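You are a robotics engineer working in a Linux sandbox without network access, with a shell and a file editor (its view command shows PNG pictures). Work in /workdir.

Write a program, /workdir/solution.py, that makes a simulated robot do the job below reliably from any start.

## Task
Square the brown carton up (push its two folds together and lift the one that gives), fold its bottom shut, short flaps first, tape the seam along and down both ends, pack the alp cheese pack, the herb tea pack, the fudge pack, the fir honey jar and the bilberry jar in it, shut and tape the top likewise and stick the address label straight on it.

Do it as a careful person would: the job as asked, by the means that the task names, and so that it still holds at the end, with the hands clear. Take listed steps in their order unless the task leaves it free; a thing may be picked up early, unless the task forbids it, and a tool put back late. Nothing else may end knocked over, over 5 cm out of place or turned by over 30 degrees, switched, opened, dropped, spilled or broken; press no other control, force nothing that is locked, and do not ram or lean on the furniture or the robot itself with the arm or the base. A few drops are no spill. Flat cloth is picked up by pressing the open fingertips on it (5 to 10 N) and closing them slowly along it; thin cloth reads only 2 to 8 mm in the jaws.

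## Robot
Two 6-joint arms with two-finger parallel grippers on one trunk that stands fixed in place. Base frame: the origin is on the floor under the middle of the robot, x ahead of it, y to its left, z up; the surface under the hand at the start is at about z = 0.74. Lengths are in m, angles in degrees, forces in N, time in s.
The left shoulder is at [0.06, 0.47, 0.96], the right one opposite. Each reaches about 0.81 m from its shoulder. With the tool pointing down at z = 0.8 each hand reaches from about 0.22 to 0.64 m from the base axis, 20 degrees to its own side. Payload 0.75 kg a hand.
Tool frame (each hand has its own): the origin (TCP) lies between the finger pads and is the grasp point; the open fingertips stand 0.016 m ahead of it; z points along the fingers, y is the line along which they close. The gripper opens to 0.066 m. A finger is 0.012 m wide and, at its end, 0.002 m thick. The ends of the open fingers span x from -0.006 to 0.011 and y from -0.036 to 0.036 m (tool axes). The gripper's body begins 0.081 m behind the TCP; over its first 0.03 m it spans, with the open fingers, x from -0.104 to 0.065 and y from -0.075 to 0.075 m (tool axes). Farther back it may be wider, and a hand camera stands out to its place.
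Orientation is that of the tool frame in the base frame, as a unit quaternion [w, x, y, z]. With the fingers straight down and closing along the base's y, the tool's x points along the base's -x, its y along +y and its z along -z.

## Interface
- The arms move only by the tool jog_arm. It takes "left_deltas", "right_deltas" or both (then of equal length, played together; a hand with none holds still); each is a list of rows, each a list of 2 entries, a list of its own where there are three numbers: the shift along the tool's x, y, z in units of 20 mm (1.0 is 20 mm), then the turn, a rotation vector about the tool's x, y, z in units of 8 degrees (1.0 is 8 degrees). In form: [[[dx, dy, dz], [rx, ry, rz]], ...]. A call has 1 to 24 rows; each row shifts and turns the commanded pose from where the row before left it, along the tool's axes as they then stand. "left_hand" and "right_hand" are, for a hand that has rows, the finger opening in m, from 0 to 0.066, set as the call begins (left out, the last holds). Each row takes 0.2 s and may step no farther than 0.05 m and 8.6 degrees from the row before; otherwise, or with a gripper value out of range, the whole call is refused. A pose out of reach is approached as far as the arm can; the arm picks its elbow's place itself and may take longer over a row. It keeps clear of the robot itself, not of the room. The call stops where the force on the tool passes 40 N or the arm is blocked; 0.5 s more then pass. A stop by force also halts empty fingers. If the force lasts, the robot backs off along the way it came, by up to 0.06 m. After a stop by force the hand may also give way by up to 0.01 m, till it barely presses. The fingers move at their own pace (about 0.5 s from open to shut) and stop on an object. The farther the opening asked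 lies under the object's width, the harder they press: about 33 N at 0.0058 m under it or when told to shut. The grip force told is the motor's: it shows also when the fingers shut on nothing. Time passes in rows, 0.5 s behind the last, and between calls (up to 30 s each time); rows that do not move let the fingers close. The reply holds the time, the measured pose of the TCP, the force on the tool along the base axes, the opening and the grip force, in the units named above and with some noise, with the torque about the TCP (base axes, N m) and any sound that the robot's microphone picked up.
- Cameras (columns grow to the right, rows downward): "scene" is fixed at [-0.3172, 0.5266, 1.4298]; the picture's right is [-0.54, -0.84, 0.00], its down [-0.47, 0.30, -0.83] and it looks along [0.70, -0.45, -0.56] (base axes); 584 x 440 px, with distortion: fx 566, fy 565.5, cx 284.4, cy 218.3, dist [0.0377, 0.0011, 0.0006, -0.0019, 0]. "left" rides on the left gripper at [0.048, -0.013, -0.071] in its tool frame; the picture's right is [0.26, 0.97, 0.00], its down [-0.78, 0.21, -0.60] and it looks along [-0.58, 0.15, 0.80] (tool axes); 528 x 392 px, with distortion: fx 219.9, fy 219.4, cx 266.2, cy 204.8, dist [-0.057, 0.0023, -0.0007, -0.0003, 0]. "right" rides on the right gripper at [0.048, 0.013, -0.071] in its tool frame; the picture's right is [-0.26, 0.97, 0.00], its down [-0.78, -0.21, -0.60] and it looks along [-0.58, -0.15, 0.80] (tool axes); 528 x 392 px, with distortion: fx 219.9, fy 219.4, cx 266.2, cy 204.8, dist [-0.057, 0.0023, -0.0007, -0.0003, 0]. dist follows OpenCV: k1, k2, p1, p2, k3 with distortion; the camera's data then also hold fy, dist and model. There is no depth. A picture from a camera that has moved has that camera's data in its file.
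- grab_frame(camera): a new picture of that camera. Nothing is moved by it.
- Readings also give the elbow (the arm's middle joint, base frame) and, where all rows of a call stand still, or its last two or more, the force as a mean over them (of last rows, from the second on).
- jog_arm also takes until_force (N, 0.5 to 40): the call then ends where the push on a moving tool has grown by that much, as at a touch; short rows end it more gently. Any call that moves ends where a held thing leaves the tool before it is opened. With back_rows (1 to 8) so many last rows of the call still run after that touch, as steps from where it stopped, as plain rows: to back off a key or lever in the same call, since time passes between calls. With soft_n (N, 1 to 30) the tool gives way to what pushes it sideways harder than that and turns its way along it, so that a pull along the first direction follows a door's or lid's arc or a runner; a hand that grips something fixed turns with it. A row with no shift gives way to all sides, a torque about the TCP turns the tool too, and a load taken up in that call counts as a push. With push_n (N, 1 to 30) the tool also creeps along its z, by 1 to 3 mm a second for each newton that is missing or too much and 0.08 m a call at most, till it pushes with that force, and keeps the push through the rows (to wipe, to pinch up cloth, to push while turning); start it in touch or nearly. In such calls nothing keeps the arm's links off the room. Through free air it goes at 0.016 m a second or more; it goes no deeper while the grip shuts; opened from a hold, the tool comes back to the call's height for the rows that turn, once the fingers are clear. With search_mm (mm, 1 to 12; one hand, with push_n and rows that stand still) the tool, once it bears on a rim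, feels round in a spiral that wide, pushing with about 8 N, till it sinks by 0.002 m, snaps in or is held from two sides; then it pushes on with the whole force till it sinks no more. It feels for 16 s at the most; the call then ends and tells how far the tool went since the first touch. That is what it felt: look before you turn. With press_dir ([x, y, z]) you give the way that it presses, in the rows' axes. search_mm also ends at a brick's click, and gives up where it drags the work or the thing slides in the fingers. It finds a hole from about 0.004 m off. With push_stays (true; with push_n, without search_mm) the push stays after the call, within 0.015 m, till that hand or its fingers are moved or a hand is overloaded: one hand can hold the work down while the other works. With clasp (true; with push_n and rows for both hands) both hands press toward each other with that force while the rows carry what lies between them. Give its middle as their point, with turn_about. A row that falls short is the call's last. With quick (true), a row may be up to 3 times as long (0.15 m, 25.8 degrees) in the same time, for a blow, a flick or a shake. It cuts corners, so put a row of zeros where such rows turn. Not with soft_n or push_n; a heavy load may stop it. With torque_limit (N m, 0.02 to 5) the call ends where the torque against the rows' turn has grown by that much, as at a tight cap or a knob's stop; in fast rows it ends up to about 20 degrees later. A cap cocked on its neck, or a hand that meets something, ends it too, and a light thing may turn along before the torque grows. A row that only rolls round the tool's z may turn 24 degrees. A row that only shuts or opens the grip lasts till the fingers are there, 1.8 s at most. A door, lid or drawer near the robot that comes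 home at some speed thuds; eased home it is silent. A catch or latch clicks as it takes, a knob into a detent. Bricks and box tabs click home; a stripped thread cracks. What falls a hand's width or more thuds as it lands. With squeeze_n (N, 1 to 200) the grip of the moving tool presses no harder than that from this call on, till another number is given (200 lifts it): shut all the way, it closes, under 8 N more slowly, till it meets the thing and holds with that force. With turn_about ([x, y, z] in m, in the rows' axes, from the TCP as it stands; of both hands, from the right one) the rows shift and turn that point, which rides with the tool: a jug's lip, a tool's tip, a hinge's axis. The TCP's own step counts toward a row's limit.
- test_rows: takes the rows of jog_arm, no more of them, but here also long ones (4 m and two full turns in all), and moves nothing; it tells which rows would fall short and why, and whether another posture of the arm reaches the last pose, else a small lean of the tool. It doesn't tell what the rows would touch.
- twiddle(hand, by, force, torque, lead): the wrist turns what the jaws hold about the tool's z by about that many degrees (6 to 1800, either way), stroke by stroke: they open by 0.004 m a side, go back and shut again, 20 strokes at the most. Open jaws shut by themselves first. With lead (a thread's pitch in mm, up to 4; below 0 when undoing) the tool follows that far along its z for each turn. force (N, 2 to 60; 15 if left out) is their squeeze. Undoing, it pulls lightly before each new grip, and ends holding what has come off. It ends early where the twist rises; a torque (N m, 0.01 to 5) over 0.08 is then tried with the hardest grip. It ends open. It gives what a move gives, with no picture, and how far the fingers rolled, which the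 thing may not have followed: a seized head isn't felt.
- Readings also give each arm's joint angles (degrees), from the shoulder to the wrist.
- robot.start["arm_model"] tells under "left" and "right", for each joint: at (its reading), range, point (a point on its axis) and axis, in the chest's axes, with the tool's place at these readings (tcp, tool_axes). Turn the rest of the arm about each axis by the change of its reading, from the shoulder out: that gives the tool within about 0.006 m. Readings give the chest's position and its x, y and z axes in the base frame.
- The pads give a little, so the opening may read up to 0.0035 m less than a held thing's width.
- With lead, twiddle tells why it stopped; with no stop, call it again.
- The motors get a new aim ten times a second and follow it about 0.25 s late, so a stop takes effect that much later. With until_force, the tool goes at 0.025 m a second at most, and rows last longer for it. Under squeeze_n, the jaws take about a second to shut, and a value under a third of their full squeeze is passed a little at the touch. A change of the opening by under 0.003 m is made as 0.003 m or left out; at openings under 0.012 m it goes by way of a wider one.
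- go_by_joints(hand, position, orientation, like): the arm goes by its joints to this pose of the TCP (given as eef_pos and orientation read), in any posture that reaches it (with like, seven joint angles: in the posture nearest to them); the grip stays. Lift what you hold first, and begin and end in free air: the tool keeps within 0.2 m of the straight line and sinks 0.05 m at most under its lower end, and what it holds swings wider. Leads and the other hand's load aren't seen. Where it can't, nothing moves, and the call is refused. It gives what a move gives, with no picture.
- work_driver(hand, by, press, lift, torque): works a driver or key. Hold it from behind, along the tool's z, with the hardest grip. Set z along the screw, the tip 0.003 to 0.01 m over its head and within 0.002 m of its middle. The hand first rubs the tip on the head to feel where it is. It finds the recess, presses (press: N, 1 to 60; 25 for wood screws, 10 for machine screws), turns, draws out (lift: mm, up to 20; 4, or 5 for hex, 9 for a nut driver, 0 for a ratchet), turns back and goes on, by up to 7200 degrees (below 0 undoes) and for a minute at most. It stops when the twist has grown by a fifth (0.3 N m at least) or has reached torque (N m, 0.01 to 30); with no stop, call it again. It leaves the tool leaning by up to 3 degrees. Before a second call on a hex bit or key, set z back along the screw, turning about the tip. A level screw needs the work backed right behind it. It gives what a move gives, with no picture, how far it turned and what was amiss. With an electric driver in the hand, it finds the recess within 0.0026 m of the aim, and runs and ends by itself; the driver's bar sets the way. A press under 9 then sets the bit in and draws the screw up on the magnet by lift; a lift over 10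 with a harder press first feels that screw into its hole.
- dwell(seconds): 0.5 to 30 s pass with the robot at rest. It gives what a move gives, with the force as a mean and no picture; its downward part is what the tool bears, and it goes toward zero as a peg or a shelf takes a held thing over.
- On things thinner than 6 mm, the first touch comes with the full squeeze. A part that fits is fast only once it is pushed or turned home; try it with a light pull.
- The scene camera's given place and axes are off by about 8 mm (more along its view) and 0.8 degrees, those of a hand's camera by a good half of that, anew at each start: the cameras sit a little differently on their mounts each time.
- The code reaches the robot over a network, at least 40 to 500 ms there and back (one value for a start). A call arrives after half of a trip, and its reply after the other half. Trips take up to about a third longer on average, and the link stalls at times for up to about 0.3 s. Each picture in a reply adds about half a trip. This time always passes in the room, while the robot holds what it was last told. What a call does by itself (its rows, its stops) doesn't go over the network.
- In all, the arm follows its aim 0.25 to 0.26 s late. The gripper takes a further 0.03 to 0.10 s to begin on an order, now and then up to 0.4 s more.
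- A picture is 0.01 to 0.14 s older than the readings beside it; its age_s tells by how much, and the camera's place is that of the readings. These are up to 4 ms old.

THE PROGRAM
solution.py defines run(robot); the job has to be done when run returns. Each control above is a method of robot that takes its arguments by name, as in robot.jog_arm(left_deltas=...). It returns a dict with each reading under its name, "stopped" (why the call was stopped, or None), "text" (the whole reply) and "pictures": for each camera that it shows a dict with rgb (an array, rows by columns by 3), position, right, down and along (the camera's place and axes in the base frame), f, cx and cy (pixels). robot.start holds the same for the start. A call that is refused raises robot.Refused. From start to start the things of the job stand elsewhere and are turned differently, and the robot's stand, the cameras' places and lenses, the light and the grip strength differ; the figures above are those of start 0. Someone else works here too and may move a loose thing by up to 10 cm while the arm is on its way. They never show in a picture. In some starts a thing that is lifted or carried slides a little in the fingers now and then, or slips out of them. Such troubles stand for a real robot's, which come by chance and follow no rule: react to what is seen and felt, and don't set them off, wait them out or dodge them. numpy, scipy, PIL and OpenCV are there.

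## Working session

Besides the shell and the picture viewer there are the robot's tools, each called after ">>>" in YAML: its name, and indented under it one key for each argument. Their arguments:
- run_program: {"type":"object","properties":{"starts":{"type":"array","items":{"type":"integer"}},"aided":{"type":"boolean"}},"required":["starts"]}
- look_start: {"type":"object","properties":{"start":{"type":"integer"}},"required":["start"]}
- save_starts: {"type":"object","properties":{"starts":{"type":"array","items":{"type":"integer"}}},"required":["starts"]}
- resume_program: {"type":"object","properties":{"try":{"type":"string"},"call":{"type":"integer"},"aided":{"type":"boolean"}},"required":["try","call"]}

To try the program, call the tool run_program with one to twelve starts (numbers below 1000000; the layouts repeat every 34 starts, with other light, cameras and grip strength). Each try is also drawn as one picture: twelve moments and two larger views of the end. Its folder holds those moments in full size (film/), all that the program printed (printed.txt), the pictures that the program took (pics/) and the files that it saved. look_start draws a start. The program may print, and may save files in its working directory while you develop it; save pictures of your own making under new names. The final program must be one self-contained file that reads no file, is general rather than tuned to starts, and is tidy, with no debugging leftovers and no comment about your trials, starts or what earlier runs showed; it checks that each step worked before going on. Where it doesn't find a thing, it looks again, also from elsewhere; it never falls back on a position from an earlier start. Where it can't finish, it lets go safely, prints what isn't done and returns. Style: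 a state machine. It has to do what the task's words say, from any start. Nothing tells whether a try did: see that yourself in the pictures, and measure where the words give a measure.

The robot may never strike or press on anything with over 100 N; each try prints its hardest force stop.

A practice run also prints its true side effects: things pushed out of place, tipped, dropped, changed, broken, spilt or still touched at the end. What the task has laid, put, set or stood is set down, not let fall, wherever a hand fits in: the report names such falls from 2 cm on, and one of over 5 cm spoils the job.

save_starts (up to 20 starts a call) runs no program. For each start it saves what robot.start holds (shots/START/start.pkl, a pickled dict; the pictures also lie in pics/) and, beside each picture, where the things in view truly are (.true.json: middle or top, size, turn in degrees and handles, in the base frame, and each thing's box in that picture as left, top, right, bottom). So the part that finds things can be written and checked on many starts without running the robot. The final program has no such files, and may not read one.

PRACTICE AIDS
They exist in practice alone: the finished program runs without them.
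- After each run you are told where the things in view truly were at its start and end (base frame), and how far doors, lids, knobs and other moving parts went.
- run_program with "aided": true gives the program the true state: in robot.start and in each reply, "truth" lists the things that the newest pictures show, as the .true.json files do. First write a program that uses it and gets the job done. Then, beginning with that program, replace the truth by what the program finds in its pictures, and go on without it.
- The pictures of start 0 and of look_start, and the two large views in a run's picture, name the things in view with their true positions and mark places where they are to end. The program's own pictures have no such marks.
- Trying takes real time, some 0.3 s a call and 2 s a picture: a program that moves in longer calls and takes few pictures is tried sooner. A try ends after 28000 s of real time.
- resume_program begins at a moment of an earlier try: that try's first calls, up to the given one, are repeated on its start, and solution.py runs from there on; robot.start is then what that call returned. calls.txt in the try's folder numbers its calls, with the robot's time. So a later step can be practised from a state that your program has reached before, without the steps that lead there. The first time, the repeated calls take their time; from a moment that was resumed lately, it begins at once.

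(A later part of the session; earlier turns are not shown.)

```bash
cd /workdir; cat src/p2_eye.py src/p3_things.py
```

```text
# ---------------------------------------------------------------- seeing

# Colours as ranges of log(R/G), log(B/G) and log(G), each measured from the colour of the table.
COLOURS = {
    "table": ((-0.1, -0.1, -1.5), (0.11, 0.1, 0.8)),
    "card": ((0.3, -2.5, -1.6), (1.25, 0.05, 1.2)),
    "yellow": ((0.12, -3, -1.2), (0.6, -0.3, 1.5)),
    "red": ((0.52, -0.16, -2), (3, 0.5, 1)),
    "orange": ((0.53, -3, -2), (3, -0.17, 1)),
    "green": ((-1, -1, -1.5), (0.1, -0.08, 1)),
    "white": ((0.1, 0, 0.08), (0.42, 0.45, 2)),
}


class Camera:
    def __init__(self, name, arm=None):
        self.name, self.arm = name, arm
        self.correction = np.zeros(6)       # how it sits off its given place: a shift and a rotation vector
        self.table_colour = np.zeros(3)


def nudge(error):
    return pose(error[:3], rotation(error[3:]))


class View:
    """An undistorted picture, where it was taken from, and which parts of it the arms hide."""

    def __init__(self, camera, picture, arms, gaps):
        self.camera = camera
        self.focus = vec(picture["f"], picture.get("fy", picture["f"]))
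        self.centre = vec(picture["cx"], picture["cy"])
        matrix = np.eye(3)
        matrix[[0, 1], [0, 1]], matrix[:2, 2] = self.focus, self.centre
        self.rgb = cv2.undistort(np.ascontiguousarray(picture["rgb"]), matrix, vec(*picture.get("dist", [0] * 5)))
        self.mount = pose(picture["position"], Rotation.from_matrix(
            np.column_stack([picture["right"], picture["down"], picture["along"]])).as_matrix())
        if camera.arm:
            self.read = camera.arm.read
            self.mount = np.linalg.inv(camera.arm.tool(self.read)) @ self.mount
        hidden = cv2.dilate((self.rgb.max(2) == 0).astype(np.uint8), np.ones((3, 3)))
        for arm, gap in zip(arms, gaps):
            self.blank_out(hidden, arm, gap)
        self.open = (hidden == 0).astype(np.float32)
        self.maps = {}

    def blank_out(self, hidden, arm, gap):
        if arm is self.camera.arm:
            for side in (-1, 1):
                outline = [(a * width, side * (gap / 2 + y), z) for z, width, thick in FINGER_OUTLINE
                           for a in (-1, 1) for y in (-0.003, thick)]
                local = within(self.mount, outline)
                local[:, 2] = np.maximum(local[:, 2], 0.004)
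                cv2.fillConvexPoly(hidden, cv2.convexHull(self.pixels(local).astype(np.int32)), 1)
            return
        centres, radii = arm.balls(arm.read + arm.offsets, gap)
        for point, radius in zip(within(self.frame(), centres[0]), radii + 0.012):
            if point[2] > 0.03:
                size = self.focus[0] * radius * np.linalg.norm(point) / point[2] ** 2
                cv2.circle(hidden, self.pixels(point).astype(int).tolist(), int(min(size, 300)), 1, -1)

    def frame(self, offsets=None, correction=None):
        camera = self.camera
        placed = self.mount @ nudge(camera.correction if correction is None else correction)
        if camera.arm:
            return camera.arm.tool(self.read + (camera.arm.offsets if offsets is None else offsets)) @ placed
        return placed

    def pixels(self, local):
        return local[..., :2] / np.maximum(local[..., 2:], 1e-3) * self.focus + self.centre

    def rays(self, pixels):
        return np.column_stack([(pixels - self.centre) / self.focus, np.ones(len(pixels))])

    @staticmethod
    def sample(image, pixels):
        return map_coordinates(image, [pixels[..., 1], pixels[..., 0]], order=1)

    def tones(self):
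        logs = np.log(cv2.GaussianBlur(self.rgb.astype(np.float32), (0, 0), 0.7) + 4)
        red, green, blue = np.moveaxis(logs, 2, 0)
        return np.dstack([red - green, blue - green, green]) - self.camera.table_colour.astype(np.float32)

    def likeness(self, colour):
        """How well each pixel fits a named colour, from 0 to 1."""
        if colour == "anything" and colour not in self.maps:
            self.maps[colour] = cv2.morphologyEx(1 - self.likeness("table"), cv2.MORPH_CLOSE, np.ones((5, 5)))
        if colour not in self.maps:
            low, high = np.array(COLOURS[colour], np.float32)
            tones = self.tones()
            inside = np.minimum(tones - low, high - tones) / np.array([0.12, 0.12, 0.3], np.float32)
            self.maps[colour] = np.clip(inside.min(2) + 0.5, 0, 1)
        return self.maps[colour]

    def seen(self, colour, points):
        """The likeness at points in the room, and whether each of them is in plain view."""
        local = within(self.frame(), points)
        pixels = self.pixels(local)
        return self.sample(self.likeness(colour), pixels), (self.sample(self.open, pixels) > 0.9) & (local[..., 2] > 0.03)


FINGER_OUTLINE = [(0.019, 0.011, 0.005), (-0.04, 0.032, 0.028), (-0.058, 0.034, 0.03)]


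def balance(camera, views):
    """Learns the colour of the table in a camera's pictures, against which all other colours are judged."""
    camera.table_colour = np.zeros(3)
    tones = np.concatenate([view.tones()[view.open > 0][::7] for view in views if view.camera is camera])
    camera.table_colour = np.median(tones[(tones[:, 0] + tones[:, 1] < -0.28) & (tones[:, 2] > 3.7)], 0)


# A shape is an array of parallelograms, each given by a corner and the two sides that leave it.

def placed(frame, shape):
    moved = shape @ frame[:3, :3].T
    moved[:, 0] += frame[:3, 3]
    return moved


def plate(low, high):
    """A level rectangle at the height of high."""
    return np.array([[(low[0], low[1], high[2]), (high[0] - low[0], 0, 0), (0, high[1] - low[1], 0)]], float)


def cuboid(low, high):
    low, sides = vec(*low), np.diag(vec(*high) - low)
    return np.array([(low + far * sides[k], sides[k - 1], sides[k - 2]) for k in range(3) for far in (0, 1)])


def disc(x, y, z, radius):
    rim = np.array([(x, y, z) + radius * 1.013 * heading(a) for a in np.arange(17) * 22.5])
    return np.array([(rim[k], rim[k + 1] - rim[k], rim[k + 9] - rim[k]) for k in range(8)])


def cylinder(radius, low, high):
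    rim = np.array([radius * 1.013 * heading(a) + low * Z for a in np.arange(17) * 22.5])
    return np.concatenate([disc(0, 0, high, radius), [(a, b - a, (high - low) * Z) for a, b in zip(rim, rim[1:])]])


def first_hit(shape, rays):
    """The depth at which each ray from the origin first meets a shape."""
    corner, a, b = shape[:, 0], shape[:, 1], shape[:, 2]
    normal = np.cross(a, b)
    scale = (normal * normal).sum(1, keepdims=True)
    depth = (corner * normal).sum(1) / (rays @ normal.T + 1e-15)
    hit = depth > 0
    for dual in np.cross(b, normal) / scale, np.cross(normal, a) / scale:
        hit &= np.abs(depth * (rays @ dual.T) - (corner * dual).sum(1) - 0.5) <= 0.5
    return np.where(hit, depth, np.inf).min(1)


def rim_marks(shape, spacing):
    """Marks along the sides of all faces: the face, and the weights of its corner and sides for place and way."""
    faces, places, ways = [], [], []
    for face, sides in enumerate(np.linalg.norm(shape[:, 1:], axis=2)):
        for k, far in itertools.product((0, 1), (0, 1)):
            count = int(sides[k] / spacing) + 1
            weights = np.ones((count, 3))
            weights[:, 1 + k], weights[:, 2 - k] = (np.arange(count) + 0.5) / count, far
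            faces += [face] * count
            places.append(weights)
            ways += [np.eye(3)[1 + k]] * count
    return np.array(faces), np.vstack(places), np.array(ways)


def find_edges(view, frame, shape, marks, colour, reach, hiders, creases):
    """Pairs the marks on a shape's outline (and creases) with edges in a picture.

    Returns the marks in view, the outward normal at each, how far out its edge lies, and the trust in that.
    """
    faces, places, ways = marks
    shape = placed(np.linalg.inv(frame), shape)
    local = np.einsum("nk,nkj->nj", places, shape[faces])
    pixels = view.pixels(local)
    way = view.pixels(local + 0.001 * unit(np.einsum("nk,nkj->nj", ways, shape[faces]))) - pixels
    index = np.flatnonzero((local[:, 2] > 0.04) & (view.sample(view.open, pixels) > 0.9)
                           & (np.linalg.norm(way, axis=1) > 0.0003 * view.focus[0] / np.abs(local[:, 2])))
    depth, pixels, normals = local[index, 2], pixels[index], unit(way[index])[:, ::-1] * (1, -1)
    ahead, behind = (np.isfinite(first_hit(shape, view.rays(pixels + k * normals))) for k in (0.7, -0.7))
    normals[ahead] *= -1
    outline = ahead != behind
    keep = outline & np.isinf(first_hit(shape, view.rays(pixels + 3.5 * normals)))
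    if creases:
        keep |= ahead & behind & (first_hit(shape, view.rays(pixels)) > depth - 0.008)
    if len(hiders):
        nearer = [first_hit(placed(np.linalg.inv(frame), hiders), view.rays(pixels + k * normals)) for k in (-3, 3)]
        keep &= np.minimum(*nearer) > depth
    index, depth, pixels, normals, outline = index[keep], depth[keep], pixels[keep], normals[keep], outline[keep]
    if not len(index):
        return index, normals, np.zeros(0), np.zeros(0), outline
    span = int(np.clip(reach * view.focus[0] / np.median(depth), 3, 45))
    steps = np.arange(-span - 3, span + 4)
    lines = pixels[:, None] + steps[:, None] * normals[:, None]
    like, clear = view.sample(view.likeness(colour), lines), view.sample(view.open, lines) > 0.9
    rgb = np.stack([view.sample(view.rgb[..., k].astype(np.float32), lines) for k in range(3)], -1) + 10
    slope = np.linalg.norm(rgb[:, 2:] - rgb[:, :-2], axis=2) / np.linalg.norm(rgb[:, 1:-1], axis=2)
    inner, outer = (like[:, :-6] + like[:, 1:-5]) / 2, (like[:, 5:-1] + like[:, 6:]) / 2
    strength = np.minimum(slope[:, 2:-2] / 0.15, 1)
    trust = np.where(outline[:, None], np.maximum(inner - outer, 0) * np.sqrt(strength), 0.6 * strength * inner * outer)
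    trust *= clear[:, :-6] & clear[:, 6:] & (slope[:, 2:-2] >= np.maximum(slope[:, 1:-3], slope[:, 3:-1]))
    best = np.argmax(trust * (1 - 0.5 * (steps[3:-3] / span) ** 2) * (1 + slope[:, 2:-2]), 1)
    rows = np.arange(len(index))
    before, peak, after = (slope[rows, best + k] for k in (1, 2, 3))
    offsets = steps[best + 3] + np.clip(0.5 * (after - before) / (2 * peak - before - after + 1e-6), -0.5, 0.5)
    return index, normals, offsets, np.where(trust[rows, best] > 0.25, trust[rows, best], 0), outline


@dataclass
class Fit:
    values: np.ndarray
    spread: np.ndarray      # the standard deviation of each value
    support: float          # the share of the outline in view that lies on an edge
    marks: int              # how many marks of the outline are in view


SLACK = vec(0.002, 0.002, 0.002, 0.35, 0.35, 0.35)


def fit(views, model, colour, start, spread, reach=0.03, spacing=0.008, hiders=(), creases=False, place=None):
    """Finds the values for which the shape model(values) best matches the edges in some views.

    start and spread are what is known beforehand, and reach is how far off the shape may be at first.
    place(view, values) gives the cameras' poses where those are sought too. Each view may also slip a little.
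    """
    values, spread = vec(*start), vec(*spread)
    slips = np.zeros((len(views), 6))
    marks = faces, places, _ = rim_marks(model(values), spacing)
    for span in np.r_[np.geomspace(reach, 0.003, 3 + int(reach / 0.008)), 0.003]:
        trials = values + np.vstack([np.zeros(len(values)), np.diag(spread * 0.01)])
        shapes = np.array([model(trial) for trial in trials])
        stiffness, pull = np.eye(len(values)), (start - values) / spread
        found, outline_marks, updates = 0, 0, []
        for view, slip in zip(views, slips):
            frames = np.array([place(view, trial) for trial in trials] if place else [view.frame()]) @ nudge(slip)
            index, normals, offsets, trust, outline = find_edges(view, frames[0], shapes[0], marks, colour, span,
                                                                 hiders, creases and span < 0.012)
            points = np.einsum("nk,tnkj->tnj", places[index], shapes[:, faces[index]])
            local = (points - frames[:, None, :3, 3]) @ frames[:, :3, :3]
            local = np.concatenate([local, [within(nudge(step), local[0]) for step in np.diag(SLACK * 0.01)]])
            pixels = view.pixels(local)
            slopes = ((pixels[1:] - pixels[0]) * normals).sum(2) / 0.01
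            tolerance = np.maximum(0.4 * span * view.focus[0] / local[0, :, 2], 0.8)
            weights = trust / (1 + (offsets / tolerance) ** 2) ** 2 / (2 * tolerance ** 2)
            normal, right = (slopes * weights) @ slopes.T, (slopes * weights) @ offsets
            own = np.linalg.inv(normal[-6:, -6:] + np.eye(6))
            coupling, own_pull = normal[:-6, -6:], right[-6:] - slip / SLACK
            stiffness += normal[:-6, :-6] - coupling @ own @ coupling.T
            pull += right[:-6] - coupling @ own @ own_pull
            updates.append((own, coupling, own_pull))
            found += (outline & (trust > 0) & (np.abs(offsets) < 2)).sum()
            outline_marks += outline.sum()
        step = np.linalg.solve(stiffness, pull)
        values = values + step * spread
        slips += [own @ (own_pull - step @ coupling) * SLACK for own, coupling, own_pull in updates]
    return Fit(values, np.sqrt(np.diag(np.linalg.inv(stiffness))) * spread, found / (outline_marks + 10), outline_marks)


CELL = 0.005
GRID = np.stack(np.meshgrid(np.arange(0.05, 0.86, CELL), np.arange(-0.8, 0.8, CELL), 0, indexing="ij"), -1)[:, :, 0]
EVERYWHERE = np.ones(GRID.shape[:2], bool)


def plan_view(views, colour, height, region=EVERYWHERE):
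    """The likeness to a colour over cells of a level grid, as all views that see each cell agree on it."""
    points = GRID[region] + height * Z
    total, count = 0, 0
    for view in views:
        like, clear = view.seen(colour, points)
        weight = clear * unit(points - view.frame()[:3, 3])[:, 2] ** 4
        total, count = total + weight * like, count + weight
    plan = np.zeros(region.shape, np.float32)
    plan[region] = total / (count + 0.02)
    return plan


def spot(views, colour, outline, shape, yaws, border, region=EVERYWHERE):
    """Where a shape's footprint best covers a colour with none of it around: x, y, yaw and a score up to 1."""
    corners = shape[:, None, 0] + vec((0, 0), (1, 0), (1, 1), (0, 1)) @ shape[:, 1:]
    size = int((np.linalg.norm(corners[..., :2], axis=-1).max() + border) / CELL) + 1
    cells = cv2.dilate(np.uint8(region), np.ones((2 * size + 1,) * 2)) > 0
    tinted, solid = (plan_view(views, name, TABLE + shape[:, 0, 2].max(), cells) for name in (colour, outline))
    like = np.minimum(cv2.dilate(tinted, np.ones((5, 5))), solid)
    best = np.zeros(4)
    for yaw in yaws:
        inside = np.zeros((2 * size + 1,) * 2, np.uint8)
        for face in (corners @ spin(Z, yaw).T)[..., 1::-1] / CELL + size:
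            cv2.fillConvexPoly(inside, np.round(face).astype(np.int32), 1)
        around = cv2.dilate(inside, np.ones((3, 3)), iterations=int(border / CELL)) - inside
        kernel = (inside / inside.sum() - around / around.sum()).astype(np.float32)
        score = cv2.filter2D(like, -1, kernel, borderType=cv2.BORDER_CONSTANT) * region
        cell = np.unravel_index(score.argmax(), score.shape)
        if score[cell] > best[3]:
            best = vec(*GRID[cell][:2], yaw, score[cell])
    return best


def on_table(x, y, yaw):
    return pose((x, y, TABLE), spin(Z, yaw))


# ---------------------------------------------------------------- the things

HALF_LENGTH, HALF_WIDTH, FLAP, BOARD = 0.12175, 0.08675, 0.086, 0.0035
HINGES = vec(0.052, 0.056, 0.052, 0.056)        # from the middle of the walls: end, side, end, side


def panels(starts, ends, upper, lower):
    """The outer faces of four walls, anticlockwise round z, then of their upper and their lower flaps."""
    along = ends - starts
    outward = np.cross(unit(along), Z)
    faces = [(starts + BOARD / 2 * outward - HINGES[:, None] * Z, along, 2 * HINGES[:, None] * Z)]
    for up, angles in (Z, upper[:, None]), (-Z, lower[:, None]):
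        normal = cos(angles) * outward + sin(angles) * up
        faces.append((starts + 0.003 * unit(along) + HINGES[:, None] * up + BOARD / 2 * normal,
                      along - 0.006 * unit(along), FLAP * (cos(angles) * up - sin(angles) * outward)))
    return np.concatenate([np.stack(face, 1) for face in faces])


@dataclass
class Carton:
    """The opened carton. Its frame lies in the middle of the walls, with x along the seam and z out of one end.

    The flaps at that end, folded in by the angles in upper, are those at +x, +y, -x and -y.
    """
    frame: np.ndarray
    shear: float = 90.0
    upper: np.ndarray = field(default_factory=lambda: np.zeros(4))
    lower: np.ndarray = field(default_factory=lambda: np.zeros(4))

    @property
    def corners(self):
        return vec((1,), (1,), (-1,), (-1,)) * HALF_LENGTH * X + vec((-1,), (1,), (1,), (-1,)) * HALF_WIDTH * heading(self.shear)

    @property
    def shape(self):
        return placed(self.frame, panels(self.corners, np.roll(self.corners, -1, 0), self.upper, self.lower))

    @property
    def blocks(self):
        half = vec(HALF_LENGTH + HALF_WIDTH * abs(cos(self.shear)), HALF_WIDTH, HINGES[1]) + BOARD / 2
        return [Block(self.frame, half)] + self.panel_blocks[4:]

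    @property
    def panel_blocks(self):
        return [Block(pose(corner + (a + b) / 2, axes_from(np.cross(a, b), b)),
                      vec(np.linalg.norm(a), np.linalg.norm(b), BOARD) / 2) for corner, a, b in self.shape]

    def outward(self, flap):
        return self.frame[:3, :3] @ heading(90 * flap)

    def normal(self, flap, angle):
        """Straight out of the outer face of one of the upper flaps, when that is folded by an angle."""
        return cos(angle) * self.outward(flap) + sin(angle) * self.frame[:3, 2]

    def on_flap(self, flap, angle, radius, along=0.0, off=0.0):
        """A point over a flap's middle plane: radius from its crease, along the crease (x or y) and off the plane."""
        hinge = heading(90 * flap) * (HALF_LENGTH, HALF_WIDTH, 0) + HINGES[flap] * Z + along * (X if flap % 2 else Y)
        return carry(self.frame, hinge) + radius * self.normal(flap, angle + 90) + off * self.normal(flap, angle)

    def found(self, views, hiders, shift, turn, shear, flaps):
        """The carton as it shows in some views, given how far each of its measures may be off, and the fit."""
        def model(values):
            rise = self.frame[2, 1] * HALF_WIDTH * (sin(self.shear + values[3]) - sin(self.shear))
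            frame = pose(self.frame[:3, 3] + (*values[:2], rise), spin(Z, values[2]) @ self.frame[:3, :3])
            return Carton(frame, self.shear + values[3], self.upper + values[4:], self.lower)

        spread = np.maximum(np.r_[shift, shift, turn, shear, np.zeros(4) + flaps], 1e-4)
        result = fit(views, lambda values: model(values).shape, "card", np.zeros(8), spread,
                     max(2 * shift, 0.02), 0.008, hiders, creases=True)
        return model(result.values), result


# The carton's axes when it lies with its bottom toward the robot.
LYING = np.column_stack([-Y, Z, -X])
FLAT = placed(pose(axes=LYING), panels(
    vec((0.035, 0.0022, 0), (0.205, 0.0123, 0), (-0.035, 0.0118, 0), (-0.205, 0.0018, 0)),
    vec((0.205, 0.0082, 0), (-0.035, 0.0123, 0), (-0.205, 0.0058, 0), (0.035, 0.0018, 0)), np.zeros(4), np.zeros(4)))


def calibrate(views, cameras, guess):
    """Finds the flat carton, and with it the errors of the arms' readings and of the cameras' places."""
    def share(camera, values):
        first = 3 + 12 * cameras.index(camera)
        return values[first:first + 6], values[first + 6:first + 12]

    spread = [0.03, 0.03, 5]
    for camera in cameras:
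        spread += [3] * 6 + [0.003] * 3 + [0.4] * 3 if camera.arm else [1e-3] * 6 + [0.006] * 3 + [0.6] * 3
    result = fit(views, lambda values: placed(on_table(*values[:3]), FLAT), "card",
                 np.r_[guess, np.zeros(12 * len(cameras))], spread, reach=0.06,
                 place=lambda view, values: view.frame(*share(view.camera, values)))
    for camera in cameras:
        offsets, camera.correction = share(camera, result.values)
        if camera.arm:
            camera.arm.offsets = offsets
    return result



@dataclass(eq=False)
class Thing:
    """Something that stands on the table: how it looks, how big it is and where it was last seen."""
    name: str
    colour: str
    face: np.ndarray        # the level part of it that has this colour
    shape: np.ndarray
    low: np.ndarray         # two corners of a cuboid round it
    high: np.ndarray
    yaws: range
    outline: str = "anything"
    parts: tuple = ()       # smaller cuboids that fit it better
    place: np.ndarray = None

    @property
    def frame(self):
        return on_table(*self.place)

    @property
    def block(self):
        return Block.spanning(self.low, self.high, self.frame)

    @property
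    def blocks(self):
        return [Block.spanning(low, high, self.frame) for low, high in self.parts] or [self.block]

    def moved(self, move):
        """Its place after a shift, and a turn about its middle."""
        middle = (self.low + self.high) / 2
        return self.place + move + (spin(Z, self.place[2]) - spin(Z, self.place[2] + move[2])) @ middle

    def find(self, views, region, hiders=()):
        """Looks for the thing over some cells of the grid and keeps its place. Tells whether it was found."""
        best = 0.35
        for _ in range(3):
            *guess, score = spot(views, self.colour, self.outline, self.face, self.yaws, 0.015, region)
            if score < 0.15 or best > 0.55:
                break
            result = fit(views, lambda values: placed(on_table(*values), self.shape), self.outline, guess,
                         (0.015, 0.015, 15 if len(self.yaws) > 1 else 1e-3), 0.012, 0.005, hiders)
            if result.support > best:
                best, self.place, self.last = result.support, result.values, (score, result.support)
            region = region & ~near(vec(*guess), 0.04)
        return best > 0.35


def pack(name, colour, length, width, height):
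    low, high = vec(-length / 2, -width / 2, 0), vec(length / 2, width / 2, height)
    return Thing(name, colour, plate(low, high), cuboid(low, high), low, high, range(-90, 90, 10))


def jar(name, colour):
    return Thing(name, colour, disc(0, 0, 0.049, 0.025), cylinder(0.0255, 0.004, 0.049),
                 vec(-0.026, -0.026, 0), vec(0.026, 0.026, 0.049), range(1))


def goods():
    return [pack("herb tea pack", "green", 0.09, 0.05, 0.045), pack("alp cheese pack", "yellow", 0.085, 0.052, 0.042),
            pack("fudge pack", "red", 0.08, 0.048, 0.032), jar("fir honey jar", "yellow"), jar("bilberry jar", "white")]


# The tape gun's frame has its origin at the end of the roller, z along the roller and x from the handle to the nose.
ROLL = vec(-0.112, 0.061, 0)
HANDLE = cuboid((-0.294, 0.0235, 0.012), (-0.165, 0.0445, 0.046))
GUN = np.concatenate([HANDLE, placed(pose(ROLL), cylinder(0.0545, 0.004, 0.054)),
                      placed(pose(ROLL), disc(0, 0, 0.004, 0.0545))])
GUN_PARTS = (((-0.296, 0.022, 0), (-0.165, 0.047, 0.047)), ((-0.167, 0.01, 0), (-0.057, 0.095, 0.058)),
             ((-0.146, 0.005, 0), (-0.078, 0.116, 0.058)), ((-0.08, -0.015, 0), (0.015, 0.045, 0.058)))


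def tape_gun():
    face = np.concatenate([plate((-0.294, 0.023), (-0.165, 0.045, 0.05)), disc(*ROLL[:2], 0.05, 0.048)])
    return Thing("tape gun", "red", face, GUN, vec(-0.296, -0.015, 0), vec(0.015, 0.117, 0.058), range(-60, 61, 4),
                 parts=GUN_PARTS)


# The label's frame has x along the label, from its free end toward the feeder's back.
FEEDER = 0.075
LABEL = plate((-0.057, -0.038), (0.057, 0.038, 0))


def address_label():
    face = placed(pose(FEEDER * Z), LABEL)
    return Thing("address label", "white", face, face, vec(-0.035, -0.062, 0), vec(0.087, 0.062, FEEDER),
                 range(-60, 61, 6), "white")


def near(point, radius):
    """The cells of the grid round a point."""
    return np.linalg.norm(GRID[..., :2] - point[:2], axis=-1) < radius


def table_edge(views):
    """How far ahead the table begins."""
    table = plan_view(views, "table", TABLE)[:, np.abs(GRID[0, :, 1]) < 0.55] > 0.5
    return np.percentile(GRID[np.argmax(table[:, table.any(0)], 0), 0, 0], 25)


def leaflet_block(views, beyond):
    """The room that the leaflet takes up at the back of the table, found from the white along its foot."""
    white = (plan_view(views, "white", TABLE + 0.005) > 0.5) & (GRID[..., 0] > beyond) & (np.abs(GRID[..., 1]) < 0.45)
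    cells = GRID[cv2.morphologyEx(white.astype(np.uint8), cv2.MORPH_OPEN, np.ones((1, 17))) > 0]
    foot = cells[:, 0].min() if len(cells) else GRID[-1, 0, 0]
    return Block.spanning((0, -0.36, -0.1), (0.2, 0.36, 0.31), pose((foot - 0.01, 0, TABLE), spin(Y, 22)))
```

```bash
cd /workdir; cat src/p4_cell.py src/p5_setup.py src/p9_job.py src/dev.py
```

```text
# ---------------------------------------------------------------- the workplace

# Joint angles from which either hand's camera looks over its half of the table.
SURVEY = vec((90, 14, 128, -104, 63, -80), (81, -3, 118, -69, 50, -117), (73, 2, 128, -50, 52, 11),
             (70, 0, 114, -16, 56, 21), (15, 0, 106, 6, 97, 0), (11, 2, 107, -22, 80, -89),
             (25, 38, 62, 15, 105, -79), (38, 29, 54, 31, 87, 115), (14, 25, 84, 57, 78, 101),
             (8, 25, 107, 83, 65, 94), (0, 19, 83, 33, 86, 72))
UNSEEN = [Block.spanning((-1, -1, 0), (1, 1, 0.85)), Block.spanning((0.57, -0.35, 0), (1, 0.35, 0.95)),
          Block.spanning((0.63, -0.35, 0), (1, 0.35, 1.07))]
RESTING = vec(15, -15, 110, 0, 85, 15)


class Cell:
    """The robot and what it knows about the things on its table."""

    def __init__(self, robot):
        self.robot = robot
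        self.body = Body(robot)
        self.left, self.right = self.arms = self.body.arms
        self.cameras = {name: Camera(name, arm) for name, arm in
                        (("left", self.left), ("right", self.right), ("scene", None))}
        self.goods, self.gun, self.label = goods(), tape_gun(), address_label()
        self.loose = []             # the things that stand on the table
        self.fixed = UNSEEN
        self.edge = self.flat = self.carton = None

    def blocks(self, *but, carton=True):
        """What the arms have to keep clear of."""
        things = [block for thing in self.loose if thing not in but for block in thing.blocks]
        if carton and self.carton:
            things += self.carton.blocks
        elif carton and self.flat is not None:
            things.append(Block.spanning((-0.142, -0.205, 0), (0.142, 0.205, 0.013), on_table(*self.flat)))
        return self.fixed + things

    def hiders(self, *but):
        shapes = [placed(thing.frame, cuboid(thing.low, thing.high) if thing is self.label else thing.shape)
                  for thing in self.loose if thing not in but]
        return np.concatenate(shapes) if shapes else ()

    def travel(self, goals, gaps=None, **options):
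        self.body.travel(goals, self.blocks(), gaps, **options)

    def snap(self, *names):
        gaps = [self.body.opening(arm) for arm in self.arms]
        return [View(self.cameras[name], self.robot.grab_frame(camera=name)["pictures"][name], self.arms, gaps)
                for name in names]

    def rate(self, arm, ways, blocks, gap=None, touching=True, other=None):
        """For ways (lists of tool poses): a cost that grows as reach or room run short, and their joint angles."""
        ways = np.asarray(ways)
        q, margins = arm.joints(ways.reshape(-1, 4, 4))
        q, margins = q.reshape(len(ways), -1, 6), margins.reshape(len(ways), -1).min(1)
        swing = np.abs(np.diff(q, axis=1, prepend=q[:, :1])).max((1, 2))
        fine = (margins > 0) & (swing < 60)
        room = np.full(len(ways), -1.0)
        if fine.any():
            room[fine] = arm.clearance(q[fine].reshape(-1, 6), blocks, other, gap, touching).reshape(fine.sum(), -1).min(1)
        costs = np.maximum(1 - margins / 12, 0) ** 2 + 2 * np.maximum(1 - room / 0.016, 0) ** 2
        return np.where(fine & (room > -0.004), costs, np.inf), q

    def choose(self, arm, way, options, blocks, dislike=lambda *option: 0, **conditions):
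        """Of several options, the one for which the arm follows way(*option) most easily."""
        options = list(options)
        costs, q = self.rate(arm, [way(*option) for option in options], blocks, **conditions)
        costs += [dislike(*option) for option in options] + 0.3 * np.linalg.norm((q[:, 0] - arm.aim) * JOINT_LEVER, axis=1)
        if not np.isfinite(costs.min()):
            raise Trouble(f"the {arm.name} arm has no way to get there")
        return options[np.argmin(costs)]

    def vantage(self, arm, point, distance, azimuths, elevations=(40, 50, 60), other=None):
        """A tool pose from which the hand's camera sees a point, clear of its own fingers."""
        eye, sight = vec(0.048, 0.013 * arm.mirror, -0.071), axes_from(vec(-0.25, -0.065 * arm.mirror, 0.97), Y)

        def way(toward, elevation, roll, farther):
            ray = -cos(elevation) * heading(toward) - sin(elevation) * Z
            axes = axes_from(ray, heading(toward + 90)) @ spin(Z, roll) @ sight.T
            return [pose(point - distance * farther * ray - axes @ eye, axes)]

        options = itertools.product(azimuths, elevations, range(0, 360, 45), (1, 1.2))
        return way(*self.choose(arm, way, options, self.blocks(), lambda *option: option[3] / 2,
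                                gap=OPEN, touching=False, other=other))[0]

    def look(self, point, distance, azimuths, **options):
        """Pictures of a point from the scene camera and from the hands given, each from one of its azimuths."""
        goals, other = {}, None
        for arm in self.arms:
            if arm not in azimuths:
                other = arm.balls(arm.aim)
        for arm, choices in azimuths.items():
            goals[arm] = self.vantage(arm, point, distance, choices, other=other, **options)
            other = arm.balls(arm.joints(goals[arm])[0], OPEN)
        self.travel(goals, {arm: OPEN for arm in goals})
        return self.snap(*(arm.name for arm in goals), "scene")

    def look_round(self, point, distance=0.33):
        return self.look(point, distance, {self.left: range(60, 141, 20), self.right: range(-140, -59, 20)})

    def survey(self):
        """Looks over the whole table, learns the errors of arms and cameras, and finds everything."""
        views = []
        for k, q in enumerate(SURVEY):
            self.travel({arm: q for arm in self.arms}, {arm: OPEN for arm in self.arms})
            views += self.snap("left", "right", *["scene"] * (k == 5))
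        for camera in self.cameras.values():
            balance(camera, views)
        *guess, score = spot(views, "card", "card", FLAT, range(-50, 51, 5), 0.03)
        result = calibrate(views, list(self.cameras.values()), guess)
        if score < 0.3 or result.support < 0.4:
            raise Trouble("the flat carton was not found")
        for arm in self.arms:
            arm.aim = arm.read + arm.offsets
        self.flat, self.edge = result.values[:3], table_edge(views)
        leaflet = leaflet_block(views, self.flat[0] + 0.1)
        self.loose = []
        for thing in self.goods + [self.gun, self.label]:
            free = (GRID[..., 0] > self.edge) & (leaflet.distance(GRID + TABLE * Z) > 0.01)
            for block in self.blocks()[len(self.fixed):]:
                free &= block.distance(GRID + (TABLE + 0.005) * Z) > 0.012
            side = np.sign(GRID[..., 1] - self.flat[1]) == (-1 if thing is self.gun or thing is self.label else 1)
            if not (thing.find(views, free & side) or thing.find(views, free)):
                raise Trouble(f"the {thing.name} was not found")
            self.loose.append(thing)
        self.fixed = [leaflet]

    def find_flat(self):
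        views = self.look_round(on_table(*self.flat)[:3, 3], 0.36)
        *guess, _ = spot(views, "card", "card", FLAT, self.flat[2] + np.arange(-40, 41, 5), 0.03, near(self.flat, 0.2))
        result = fit(views, lambda values: placed(on_table(*values), FLAT), "card", guess, (0.02, 0.02, 5), 0.025,
                     hiders=self.hiders())
        if result.support < 0.4:
            raise Trouble("the flat carton was not found")
        self.flat = result.values

    def find_carton(self, views, shift=0.015, turn=6, shear=3, flaps=3):
        """Brings what is known of the opened carton up to date, given how far it may be off."""
        carton, result = self.carton.found(views, self.hiders(), shift, turn, shear, flaps)
        if result.support < 0.4:
            raise Trouble("the carton does not show where it should be")
        self.carton = carton

    def find_thing(self, thing, distance=0.22, arm=None):
        """Takes a close look at a thing, and a wider one if it has been moved."""
        arm = arm or (self.left if thing.place[1] > 0 else self.right)
        for radius, farther in (0.02, 1), (0.14, 1.5), (0.3, 1.7):
            centre = thing.block.frame[:3, 3]
            toward = azimuth(arm.shoulder - centre)
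            views = self.look(centre, distance * farther, {arm: toward + vec(-40, 0, 40)}, elevations=(65, 80))
            if farther > 1:
                views += self.look(centre, distance * farther, {arm: toward + vec(-100, 100)})
            region = near(thing.place, radius) & (GRID[..., 0] > self.edge)
            for other in self.loose:
                if other is not thing and other.colour == thing.colour:
                    region &= other.block.distance(GRID + (TABLE + 0.01) * Z) > 0
            if thing.find(views[:1] if farther == 1 else views, region, self.hiders(thing)):
                return self.find_thing(thing, distance, arm) if farther > 1 else None
        raise Trouble(f"the {thing.name} was not found")

    def approach(self, goals, gaps, backs, step=0.015):
        """Travels to points short of the goals by the given shifts, then goes straight in."""
        self.travel({arm: shifted(goal, backs[arm]) for arm, goal in goals.items()}, gaps)
        self.body.move(goals, step=step)


# ---------------------------------------------------------------- setting the carton up

PLATE = 0.18                # how far the robot's base plate reaches over the table
FOLD = 0.205
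STANDING = HINGES[1] + FLAP
SEAM_AZIMUTH = 145
# While the carton is squared: the angle of its walls, where its left fold is pushed to, and with what force.
RAISING = vec((15, FOLD, 10), (30, FOLD, 7), (45, 0.18, 6), (60, 0.15, 5), (72, 0.12, 5), (84, 0.11, 5))
SQUARED = RAISING[-1, 1] - 0.12
ROLLS = (0, 180)


def left_at_fold(flat, shear, fold, along, lean, swing, roll):
    axes = leaning(np.interp(shear, (30, 70), (lean, 42)), 90 + swing) @ spin(Z, roll)
    return flat @ at_tip(vec(along, fold + 0.002, 0), axes)


def right_at_fold(flat, shear, fold, along, swing, late_swing, roll):
    corner = vec(along, fold - 0.24 - 0.17 * cos(shear), 0.0035 + 0.17 * sin(shear))
    axes = leaning(np.interp(shear, (30, 90), (26, 45)), np.interp(shear, (30, 90), (swing, late_swing)) - 90)
    return flat @ at_tip(corner + 0.002 * vec(0, -cos(shear / 2), sin(shear / 2)), axes @ spin(Z, roll))


def fold_ways(flat):
    """For either hand: its way while the carton is squared, as a function of its options, and those options."""
    stages = [(0, FOLD + 0.006), (30, FOLD), (45, 0.18), (60, 0.15), (84, 0.11)]
    return [(lambda *option: [left_at_fold(flat, *stage, *option) for stage in stages],
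             list(itertools.product((0.015, -0.02, 0.035), (22, 14, 6), (-20, 0, 20), ROLLS))),
            (lambda *option: [right_at_fold(flat, *stage, *option) for stage in stages + [(110, 0.11), (137, 0.11)]],
             list(itertools.product((-0.02, -0.038, 0.01, 0.038), (-15, -35, 10), (-30, -10), ROLLS)))]


def outline(low, high, frame):
    """Points round the foot of a cuboid."""
    sides = np.linspace(vec(*low[:2]), vec(*high[:2]), 15)
    points = [(x, y) for x in sides[:, 0] for y in sides[[0, -1], 1]] + [(x, y) for x in sides[[0, -1], 0] for y in sides[:, 1]]
    return carry(frame, np.c_[points, np.full(len(points), 0.005)])


def flat_outline(place):
    return outline((-STANDING, -FOLD), (STANDING, FOLD), on_table(*place))


def room(points, blocks):
    return min(block.distance(points).min() for block in blocks)


def effort(move):
    """The trouble of moving a thing over the table."""
    return 0.5 * move.any() + 8 * np.linalg.norm(move * (1, 1, 0.003))


def gun_grip(place):
    return on_table(*place) @ pose((-0.196, 0.0345, 0.025), spin(Z, 180) @ DOWN)


def lying(place, shear):
    return on_table(*place) @ pose((BOARD / 2 + HALF_WIDTH * sin(shear)) * Z, LYING)


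class SetUp(Cell):
    """The steps that turn the flat carton into a box that stands with its bottom up."""

    def squaring_cost(self, arm, place, blocks):
        way, options = fold_ways(on_table(*place))[self.arms.index(arm)]
        return self.rate(arm, [way(*option) for option in options], blocks, gap=0)[0].min()

    def squaring_place(self):
        """The nearest place for the flat carton at which it can be squared, once the tape gun is out of the way."""
        raised = vec(*itertools.product((-STANDING, STANDING), (-0.19, 0.23), (0.09,)))
        blocks, but_gun = self.blocks(carton=False), self.blocks(self.gun, carton=False)
        moves = vec(*itertools.product(np.arange(-6, 15, 2) / 100, np.arange(-4, 5) / 100, range(-32, 33, 8)))
        best, least, wanted = self.flat, np.inf, min(room(flat_outline(self.flat), blocks) - 0.002, 0.004)
        for move in sorted(moves, key=effort):
            place = self.flat + move
            corners = carry(on_table(*place), raised)
            if effort(move) > least:
                break
            if (corners[:, 0].min() > PLATE + 0.012 and place[0] > self.edge + 0.06 and abs(place[2]) < 32
                    and room(corners, self.fixed) > 0.005
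                    and all(room(flat_outline(self.flat + share * move), but_gun) > wanted for share in (1, 0.5))):
                cost = (effort(move) + 30 * max(wanted - room(flat_outline(place), blocks), 0)
                        + sum(self.squaring_cost(arm, place, but_gun) for arm in self.arms))
                if cost < least:
                    best, least = place, cost
        return best

    def gun_place(self, flat):
        """The nearest place for the tape gun at which it leaves room to square the carton."""
        others = self.blocks(self.gun)
        moves = vec(*itertools.product(np.arange(-8, 9, 2) / 100, np.arange(-8, 1) / 100, range(-24, 25, 8)))
        free = self.squaring_cost(self.right, flat, self.blocks(self.gun, carton=False))
        best, least = self.gun.place, np.inf
        for move in sorted(moves, key=effort):
            if effort(move) > least:
                break
            gun = replace(self.gun, place=self.gun.moved(move))
            foot = placed(gun.frame, GUN)[:, 0] * (1, 1, 0) + (TABLE + 0.005) * Z
            if move.any() and (room(np.vstack([foot, carry(gun.frame, [0.015 * X])]), others) < 0.012
                               or foot[:, 0].min() < max(PLATE + 0.01, self.edge - 0.03)
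                               or room(flat_outline(flat), gun.blocks) < 0.01):
                continue
            cost = effort(move) + self.squaring_cost(self.right, flat, gun.blocks + others[:-1]) - free
            cost += self.rate(self.right, [[gun_grip(gun.place)]], others, gap=0.05)[0][0]
            if cost < least:
                best, least = gun.place, cost
        return best

    def take_gun(self):
        self.find_thing(self.gun, 0.26, self.right)
        self.approach({self.right: gun_grip(self.gun.place)}, {self.right: 0.055}, {self.right: 0.09 * Z})
        self.body.grip(self.right, 0)
        if not 0.013 < self.body.opening(self.right) < 0.027:
            raise Trouble("the tape gun's handle is not in the hand")

    def leave_gun(self):
        self.body.grip(self.right, 0.055)
        self.body.move({self.right: shifted(self.right.target, 0.09 * Z)})

    def drag_flat(self, place):
        """Presses the open fingertips on the flat carton and draws it to a place."""
        def hands(at, height):
            return {arm: on_table(*at) @ at_tip(vec(0.02, -0.11 * arm.mirror, height), DOWN) for arm in self.arms}

        self.approach(hands(self.flat, 0.017), {arm: 0.04 for arm in self.arms}, {arm: 0.05 * Z for arm in self.arms})
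        gone = self.body.feel({arm: -Z for arm in self.arms}, 0.02)
        self.body.stay(*self.arms, push={arm: -10 * Z for arm in self.arms})
        ends = hands(place + 0.12 * (place - self.flat), 0.017)
        self.body.move({arm: shifted(ends[arm], gone[arm]) for arm in self.arms}, step=0.006, turn=1.5)
        self.body.move({arm: shifted(arm.where, 0.05 * Z) for arm in self.arms}, push={arm: 0 * Z for arm in self.arms})
        self.flat = place

    def make_room(self):
        """Shifts the tape gun and the flat carton where they would be in the way of squaring."""
        place = self.squaring_place()
        aside = self.gun_place(place)
        if (aside != self.gun.place).any():
            self.take_gun()
            self.body.move({self.right: gun_grip(aside)}, step=0.008, turn=2.5)
            self.gun.place = aside
            self.leave_gun()
            self.find_thing(self.gun, 0.26, self.right)
        for _ in range(2):
            if np.any(np.abs(place - self.flat) > (0.009, 0.009, 4)):
                self.drag_flat(place)
                self.find_flat()

    def square(self):
        """Pushes the folds together and lifts the right one till the walls stand, then sets their creases."""
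        body, left, right = self.body, self.left, self.right
        self.find_flat()
        flat, blocks = on_table(*self.flat), self.blocks(carton=False)
        options = {arm: self.choose(arm, way, choices, blocks, lambda *option, first=choices[0]: 0.1 * sum(
            a != b for a, b in zip(option[:3], first)), gap=0) for arm, (way, choices) in zip(self.arms, fold_ways(flat))}
        inward = {arm: arm.mirror * flat[:3, 1] for arm in self.arms}
        errors = {left: 0 * Z, right: -0.0035 * Z}

        def hands(shear, fold, out=0.0):
            return {arm: shifted(way(flat, shear, fold, *options[arm]), errors[arm] - out * inward[arm])
                    for arm, way in ((left, left_at_fold), (right, right_at_fold))}

        def squeeze(force, shear=0):
            return {left: force * inward[left] - 2 * Z,
                    right: force * (cos(0.41 * shear) * inward[right] - sin(0.41 * shear) * Z)}

        starts = hands(0, FOLD, 0.006)
        self.approach({arm: shifted(starts[arm], 0.003 * Z) for arm in self.arms}, {left: 0, right: 0},
                      {arm: -0.07 * starts[arm][:3, 2] for arm in self.arms}, 0.012)
        for arm, gone in body.feel({left: -Z, right: -Z}, 0.016).items():
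            errors[arm] += gone + (0.003 + 0.0065 * (arm is right)) * Z
        body.move(hands(0, FOLD, 0.006), step=0.003, rest=2)
        body.move(hands(0, FOLD), rows=4, rest=2, push=squeeze(7))
        for arm in self.arms:
            errors[arm] += np.clip((arm.where - arm.target)[:3, 3] @ inward[arm], -0.008, 0.008) * inward[arm]
        body.move({left: hands(0, FOLD)[left], right: shifted(hands(0, FOLD)[right], 0.022 * Z)}, step=0.006)
        body.stay(left, right, rows=2, rest=2, push=squeeze(12))
        for shear, fold, force in RAISING:
            body.move(hands(shear, fold), step=0.012, push=squeeze(force, shear))
        body.stay(left, right, rows=3, push={left: 0 * Z, right: 2 * inward[right] - 7 * Z})
        body.move({left: shifted(left.target, 0.05 * Z - 0.03 * inward[left])})
        centre = carry(flat, (SQUARED - HALF_WIDTH * cos(84)) * Y)
        self.carton = Carton(lying((*centre[:2], self.flat[2]), 84), 84)
        try:
            self.find_carton(self.look(self.carton.frame[:3, 3], 0.33, {left: range(120, 181, 20)}), 0.015, 6, 6, 1)
        except Trouble:
            self.carton = None
            raise
        for shears, force in ((100, 115, 128, 137, 139), 6), ((120, 105, 90, 80), 0):
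            body.move({right: [hands(shear, RAISING[-1, 1])[right] for shear in shears]}, step=0.012, rest=3,
                      push={right: -force * Z})
        body.move({right: shifted(right.target, 0.04 * Z - 0.04 * inward[right])}, step=0.012)
        self.carton.shear = 90
        self.find_carton(self.look(self.carton.frame[:3, 3], 0.33, {left: range(140, 181, 20), right: range(-160, -119, 20)}),
                         0.02, 8, 8, 1)

    def work_place(self):
        """Where the carton is to stand: near the middle, and clear of everything else."""
        blocks = self.blocks(carton=False)

        def cost(place):
            foot = outline((-HALF_LENGTH, -HALF_WIDTH), (HALF_LENGTH, HALF_WIDTH), on_table(*place))
            return (np.linalg.norm((place[:2] - (0.36, -0.005)) * (1.5, 1)) + 3 * max(0.04 - room(foot, blocks), 0)
                    + 9 * max(self.edge + 0.09 - place[0], 0))

        return min(vec(*itertools.product(np.arange(35, 44) / 100, np.arange(-8, 11) / 100, [SEAM_AZIMUTH])), key=cost)

    def stand_up(self):
        """Takes the carton by its uppermost bottom flap and stands it on its other end."""
        body, left = self.body, self.left
        start, goal = self.carton.frame, self.work_place()
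        yaw = azimuth(-start[:3, 2])
        stages = [(0, 0, 0, 0), (15, 0.1, 0, 0.01), (40, 0.3, 0.15, 0.025), (65, 0.55, 0.45, 0.04),
                  (85, 0.8, 0.8, 0.03), (90, 1, 1, 0.02), (90, 1, 1, 0.008)]
        frames = [pose((*(start[:2, 3] + moved * (goal[:2] - start[:2, 3])),
                        TABLE + lift + STANDING * sin(pitch) + (HALF_WIDTH + BOARD / 2) * cos(pitch)),
                       spin(Z, yaw + turned * (goal[2] - 90 - yaw)) @ spin(Y, pitch) @ LYING)
                  for pitch, moved, turned, lift in stages]

        def way(slant, roll):
            grip = pose((0, HALF_WIDTH, HINGES[1] + 0.072), spin(Y, slant) @ axes_from(-Z, Y) @ spin(Z, roll))
            return [frames[0] @ grip @ pose(-0.05 * Z)] + [frame @ grip for frame in frames]

        self.travel({self.right: RESTING})
        poses = way(*self.choose(left, way, itertools.product(range(-48, 25, 12), ROLLS), self.blocks(carton=False),
                                 lambda slant, roll: abs(slant) / 100, gap=0.04, other=self.right.balls(RESTING)))
        self.approach({left: poses[1]}, {left: 0.04}, {left: (poses[0] - poses[1])[:3, 3]})
        body.grip(left, 0)
        if not 0.0005 < body.opening(left) < 0.006:
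            raise Trouble("the flap is not in the hand")
        body.move({left: poses[2:-1]}, step=0.015, turn=4)
        body.move({left: poses[-1]}, step=0.005, rest=2)
        body.grip(left, 0.03)
        body.move({left: shifted(left.target @ pose(-0.06 * Z), 0.02 * Z)}, step=0.015)
        self.carton = Carton(on_table(*goal) @ pose(STANDING * Z), self.carton.shear)
        self.find_carton(self.look_round(self.carton.frame[:3, 3]), 0.025, 10, 5, (2, 2, 2, 8))

    def fold_short_flaps(self, deepest):
        """Folds both short flaps at once, so that the pushes cancel, and on past level to set their creases."""
        carton, u, v = self.carton, *self.carton.frame[:3, :2].T
        flaps = {self.left: 0, self.right: 2}

        def hands(angle, off=0.0):
            radius, upright = np.interp(angle, (90, 115), (0.06, 0.04)), np.interp(angle, (90, 135), (0, 1))
            pointing = {self.left: -Z + (0.35 * upright - 0.3) * u, self.right: -Z - 0.2 * v - 0.05 * upright * u}
            return {arm: at_tip(carton.on_flap(flap, angle, radius, -0.025 * (arm is self.right),
                                               off + 0.002 + 0.007 * abs(cos(angle))),
                                axes_from(pointing[arm], np.cross(pointing[arm], u))) for arm, flap in flaps.items()}

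        def sweep(angles, **options):
            self.body.move({arm: [hands(angle)[arm] for angle in angles] for arm in flaps}, **options)

        first = min(carton.upper[::2])
        self.approach(hands(first, 0.015), {arm: 0 for arm in flaps}, {arm: 0.06 * Z for arm in flaps})
        sweep(np.linspace(first + 10, deepest, 9), step=0.012, rest=3)
        sweep(np.linspace(deepest - 20, 60, 4), step=0.015, rest=0)
        self.body.move({arm: shifted(arm.target, 0.07 * Z) for arm in flaps})
        carton.upper[::2] = 0.56 * deepest

    def fold_bottom(self):
        for deepest in 158, 168:
            self.fold_short_flaps(deepest)
            self.find_carton(self.look_round(self.carton.frame[:3, 3] + 0.04 * Z), 0.012, 5, 3, (8, 4, 8, 4))
            if min(self.carton.upper[::2]) > 84:
                return
        raise Trouble("the short flaps don't stay down")


# ---------------------------------------------------------------- the state machine

class Job(SetUp):
    STATES = ["survey", "make_room", "square", "stand_up", "fold_bottom"]

    def __init__(self, robot):
        super().__init__(robot)
        self.state = self.STATES[0]

    def step(self):
        following = getattr(self, self.state)()
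        self.state = following or (self.STATES + ["done"])[self.STATES.index(self.state) + 1]

# ================================================================ development wrapper
import pickle, time, traceback, io, os
np.set_printoptions(precision=3, suppress=True, linewidth=200)
class Tap:
    def __init__(s, robot):
        s.robot, s.start, s.Refused, s.n, s.truth, s.shots, s.last, s.fresh = robot, robot.start, robot.Refused, 0, {}, [], robot.start, []
        s.keep(robot.start)
    def keep(s, r):
        if 'truth' in r: s.fresh = r['truth']
        for t in r.get('truth') or []: s.truth[t['name']] = dict(t, n=s.n)
        if 'left_eef_pos' in r: s.last = r
    def __getattr__(s, name):
        f = getattr(s.robot, name)
        def call(**k):
            r = f(**k); s.n += 1; s.keep(r)
            if 'left_eef_pos' in r: LOG.append(dict(n=s.n, t=r['time'], truth=r.get('truth'), stopped=r['stopped'], heard=r.get('heard'), text=r['text'][:600] if any('reach' in x for x in r) else '', **{h: dict(pos=r[h+'_eef_pos'], quat=r[h+'_orientation'], q=r[h+'_joint angles'], F=r[h+'_contact_force'], gap=r[h+'_finger_gap'], aim=a.aim.copy(), off=a.offsets.copy(), push=a.push.copy()) for h, a in zip(('left','right'), BODY[0].arms)}))
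            if r.get('heard') and VERBOSE: print('      heard', s.n, r['heard'])
            if name == 'grab_frame':
                b = BODY[0]
                s.shots.append(dict(n=s.n, cam=k['camera'], truth=r.get('truth'), read=[a.read.copy() for a in b.arms], gap=[b.opening(a) for a in b.arms], load=[a.load for a in b.arms], offsets=[a.offsets.copy() for a in b.arms]))
            return r
        return call
class Dump(pickle.Pickler):
    def persistent_id(s, o):
        if isinstance(o, Tap): return 'tap'
        if isinstance(o, type) and globals().get(o.__name__) is o and o.__module__ == Tap.__module__: return o.__name__
class Load(pickle.Unpickler):
    def persistent_load(s, name): return TAP[0] if name == 'tap' else globals()[name]
TAP, BODY, LOG, VERBOSE = [], [], [], False
_init = Body.__init__
def _body(s, robot): BODY[:] = [s]; _init(s, robot)
Body.__init__ = _body
def run(robot):
    TAP[:] = [Tap(robot)]; t0 = time.time()
    try: main(TAP[0])
    except Exception as e: print('EXC', repr(e)[:300], [(f.name, f.lineno) for f in traceback.extract_tb(e.__traceback__)][2:])
    pickle.dump(TAP[0].shots, open('shots.pkl', 'wb')); pickle.dump(LOG, open('log.pkl', 'wb')); print(f'calls {TAP[0].n} real {time.time()-t0:.0f}s cpu {time.process_time():.0f}s'); print(' ' * 6000)

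def say(*a): print(f'[{TAP[0].n} {BODY[0].reply["time"]:.0f}s]',' '.join(' '.join(map(str,a)).split()).replace('[ ','[').replace('. ',' ').replace('.]',']'))
def true_box():
    T={t['name'][13:]:t for t in TAP[0].fresh or [] if t['name'].startswith('brown carton')}
    V={'back bottom flap':(-.056,0,.08675),'front bottom flap':(-.056,0,-.08675),'back top flap':(.056,0,.08675),'front top flap':(.056,0,-.08675),
       'left bottom flap':(-.052,.12175,0),'right bottom flap':(-.052,-.12175,0),'left top flap':(.052,.12175,0),'right top flap':(.052,-.12175,0)}
    a=[(V[k],T[k]['pivot']) for k in V if k in T]
    if len(a)<3: return 'unseen'
    m=np.array([x[0] for x in a]); w=np.array([x[1] for x in a]); R=Rotation.align_vectors(w-w.mean(0),m-m.mean(0))[0].as_matrix(); c=w.mean(0)-R@m.mean(0)
    ax=[t['axis'] for k,t in T.items() if k[:4] in('back','fron') and 'flap' in k]
    return f"{c} az {wrap(azimuth(vec(*ax[0]))-90,180)+90 if ax else 0:.0f} up {R[2,0]:.2f} "+' '.join(f"{k[0]}{k.split()[1][0].upper()}{t['now']:.0f}" for k,t in sorted(T.items()) if 'now' in t and abs(t['now'])>1.5)
_found=Carton.found
def found(s,views,*a):
    c,r=_found(s,views,*a); say('  box',c.frame[:3,3],f'az {wrap(azimuth(c.frame[:3,0])-90,180)+90:.0f} sh {c.shear:.0f}',c.upper.round(),f'sup {r.support:.2f}','| true',true_box())
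    FITS.append(dict(n=TAP[0].n,k=len(views),frame=c.frame,shear=c.shear,upper=c.upper.copy(),lower=c.lower,before=(s.frame,s.shear,s.upper.copy()),args=a)); return c,r
Carton.found=found; FITS=[]
_find=Thing.find
def find(s,views,*a):
    ok=_find(s,views,*a); t=TAP[0].truth.get(s.name if 'gun' not in s.name else 'red tape gun')
    if len(views)<10 or not ok: say('  thing',s.name,ok and s.place,ok and np.round(s.last,2),t and (t['centre'],t.get('yaw')))
    return ok
Thing.find=find
def drive(robot,resume=None,until='done',state=None):
    if resume:
        robot.n=resume[1]; job=Load(open(f'/workdir/runs/{resume[0]}/snap_{resume[1]}.pkl','rb')).load(); BODY[:]=[job.body]
        if state: job.state=state
    else: job=Job(robot)
    try:
        while job.state not in(until,'done'):
            Dump(open(f'snap_{robot.n}.pkl','wb')).dump(job); say(job.state); job.step()
        Dump(open(f'snap_{robot.n}.pkl','wb')).dump(job); say('end')
    finally:
        pickle.dump(dict(fits=FITS,offsets=[a.offsets for a in job.arms],cams=[(c.correction,c.table_colour) for c in job.cameras.values()]),open('extra.pkl','wb'))
    return job
```

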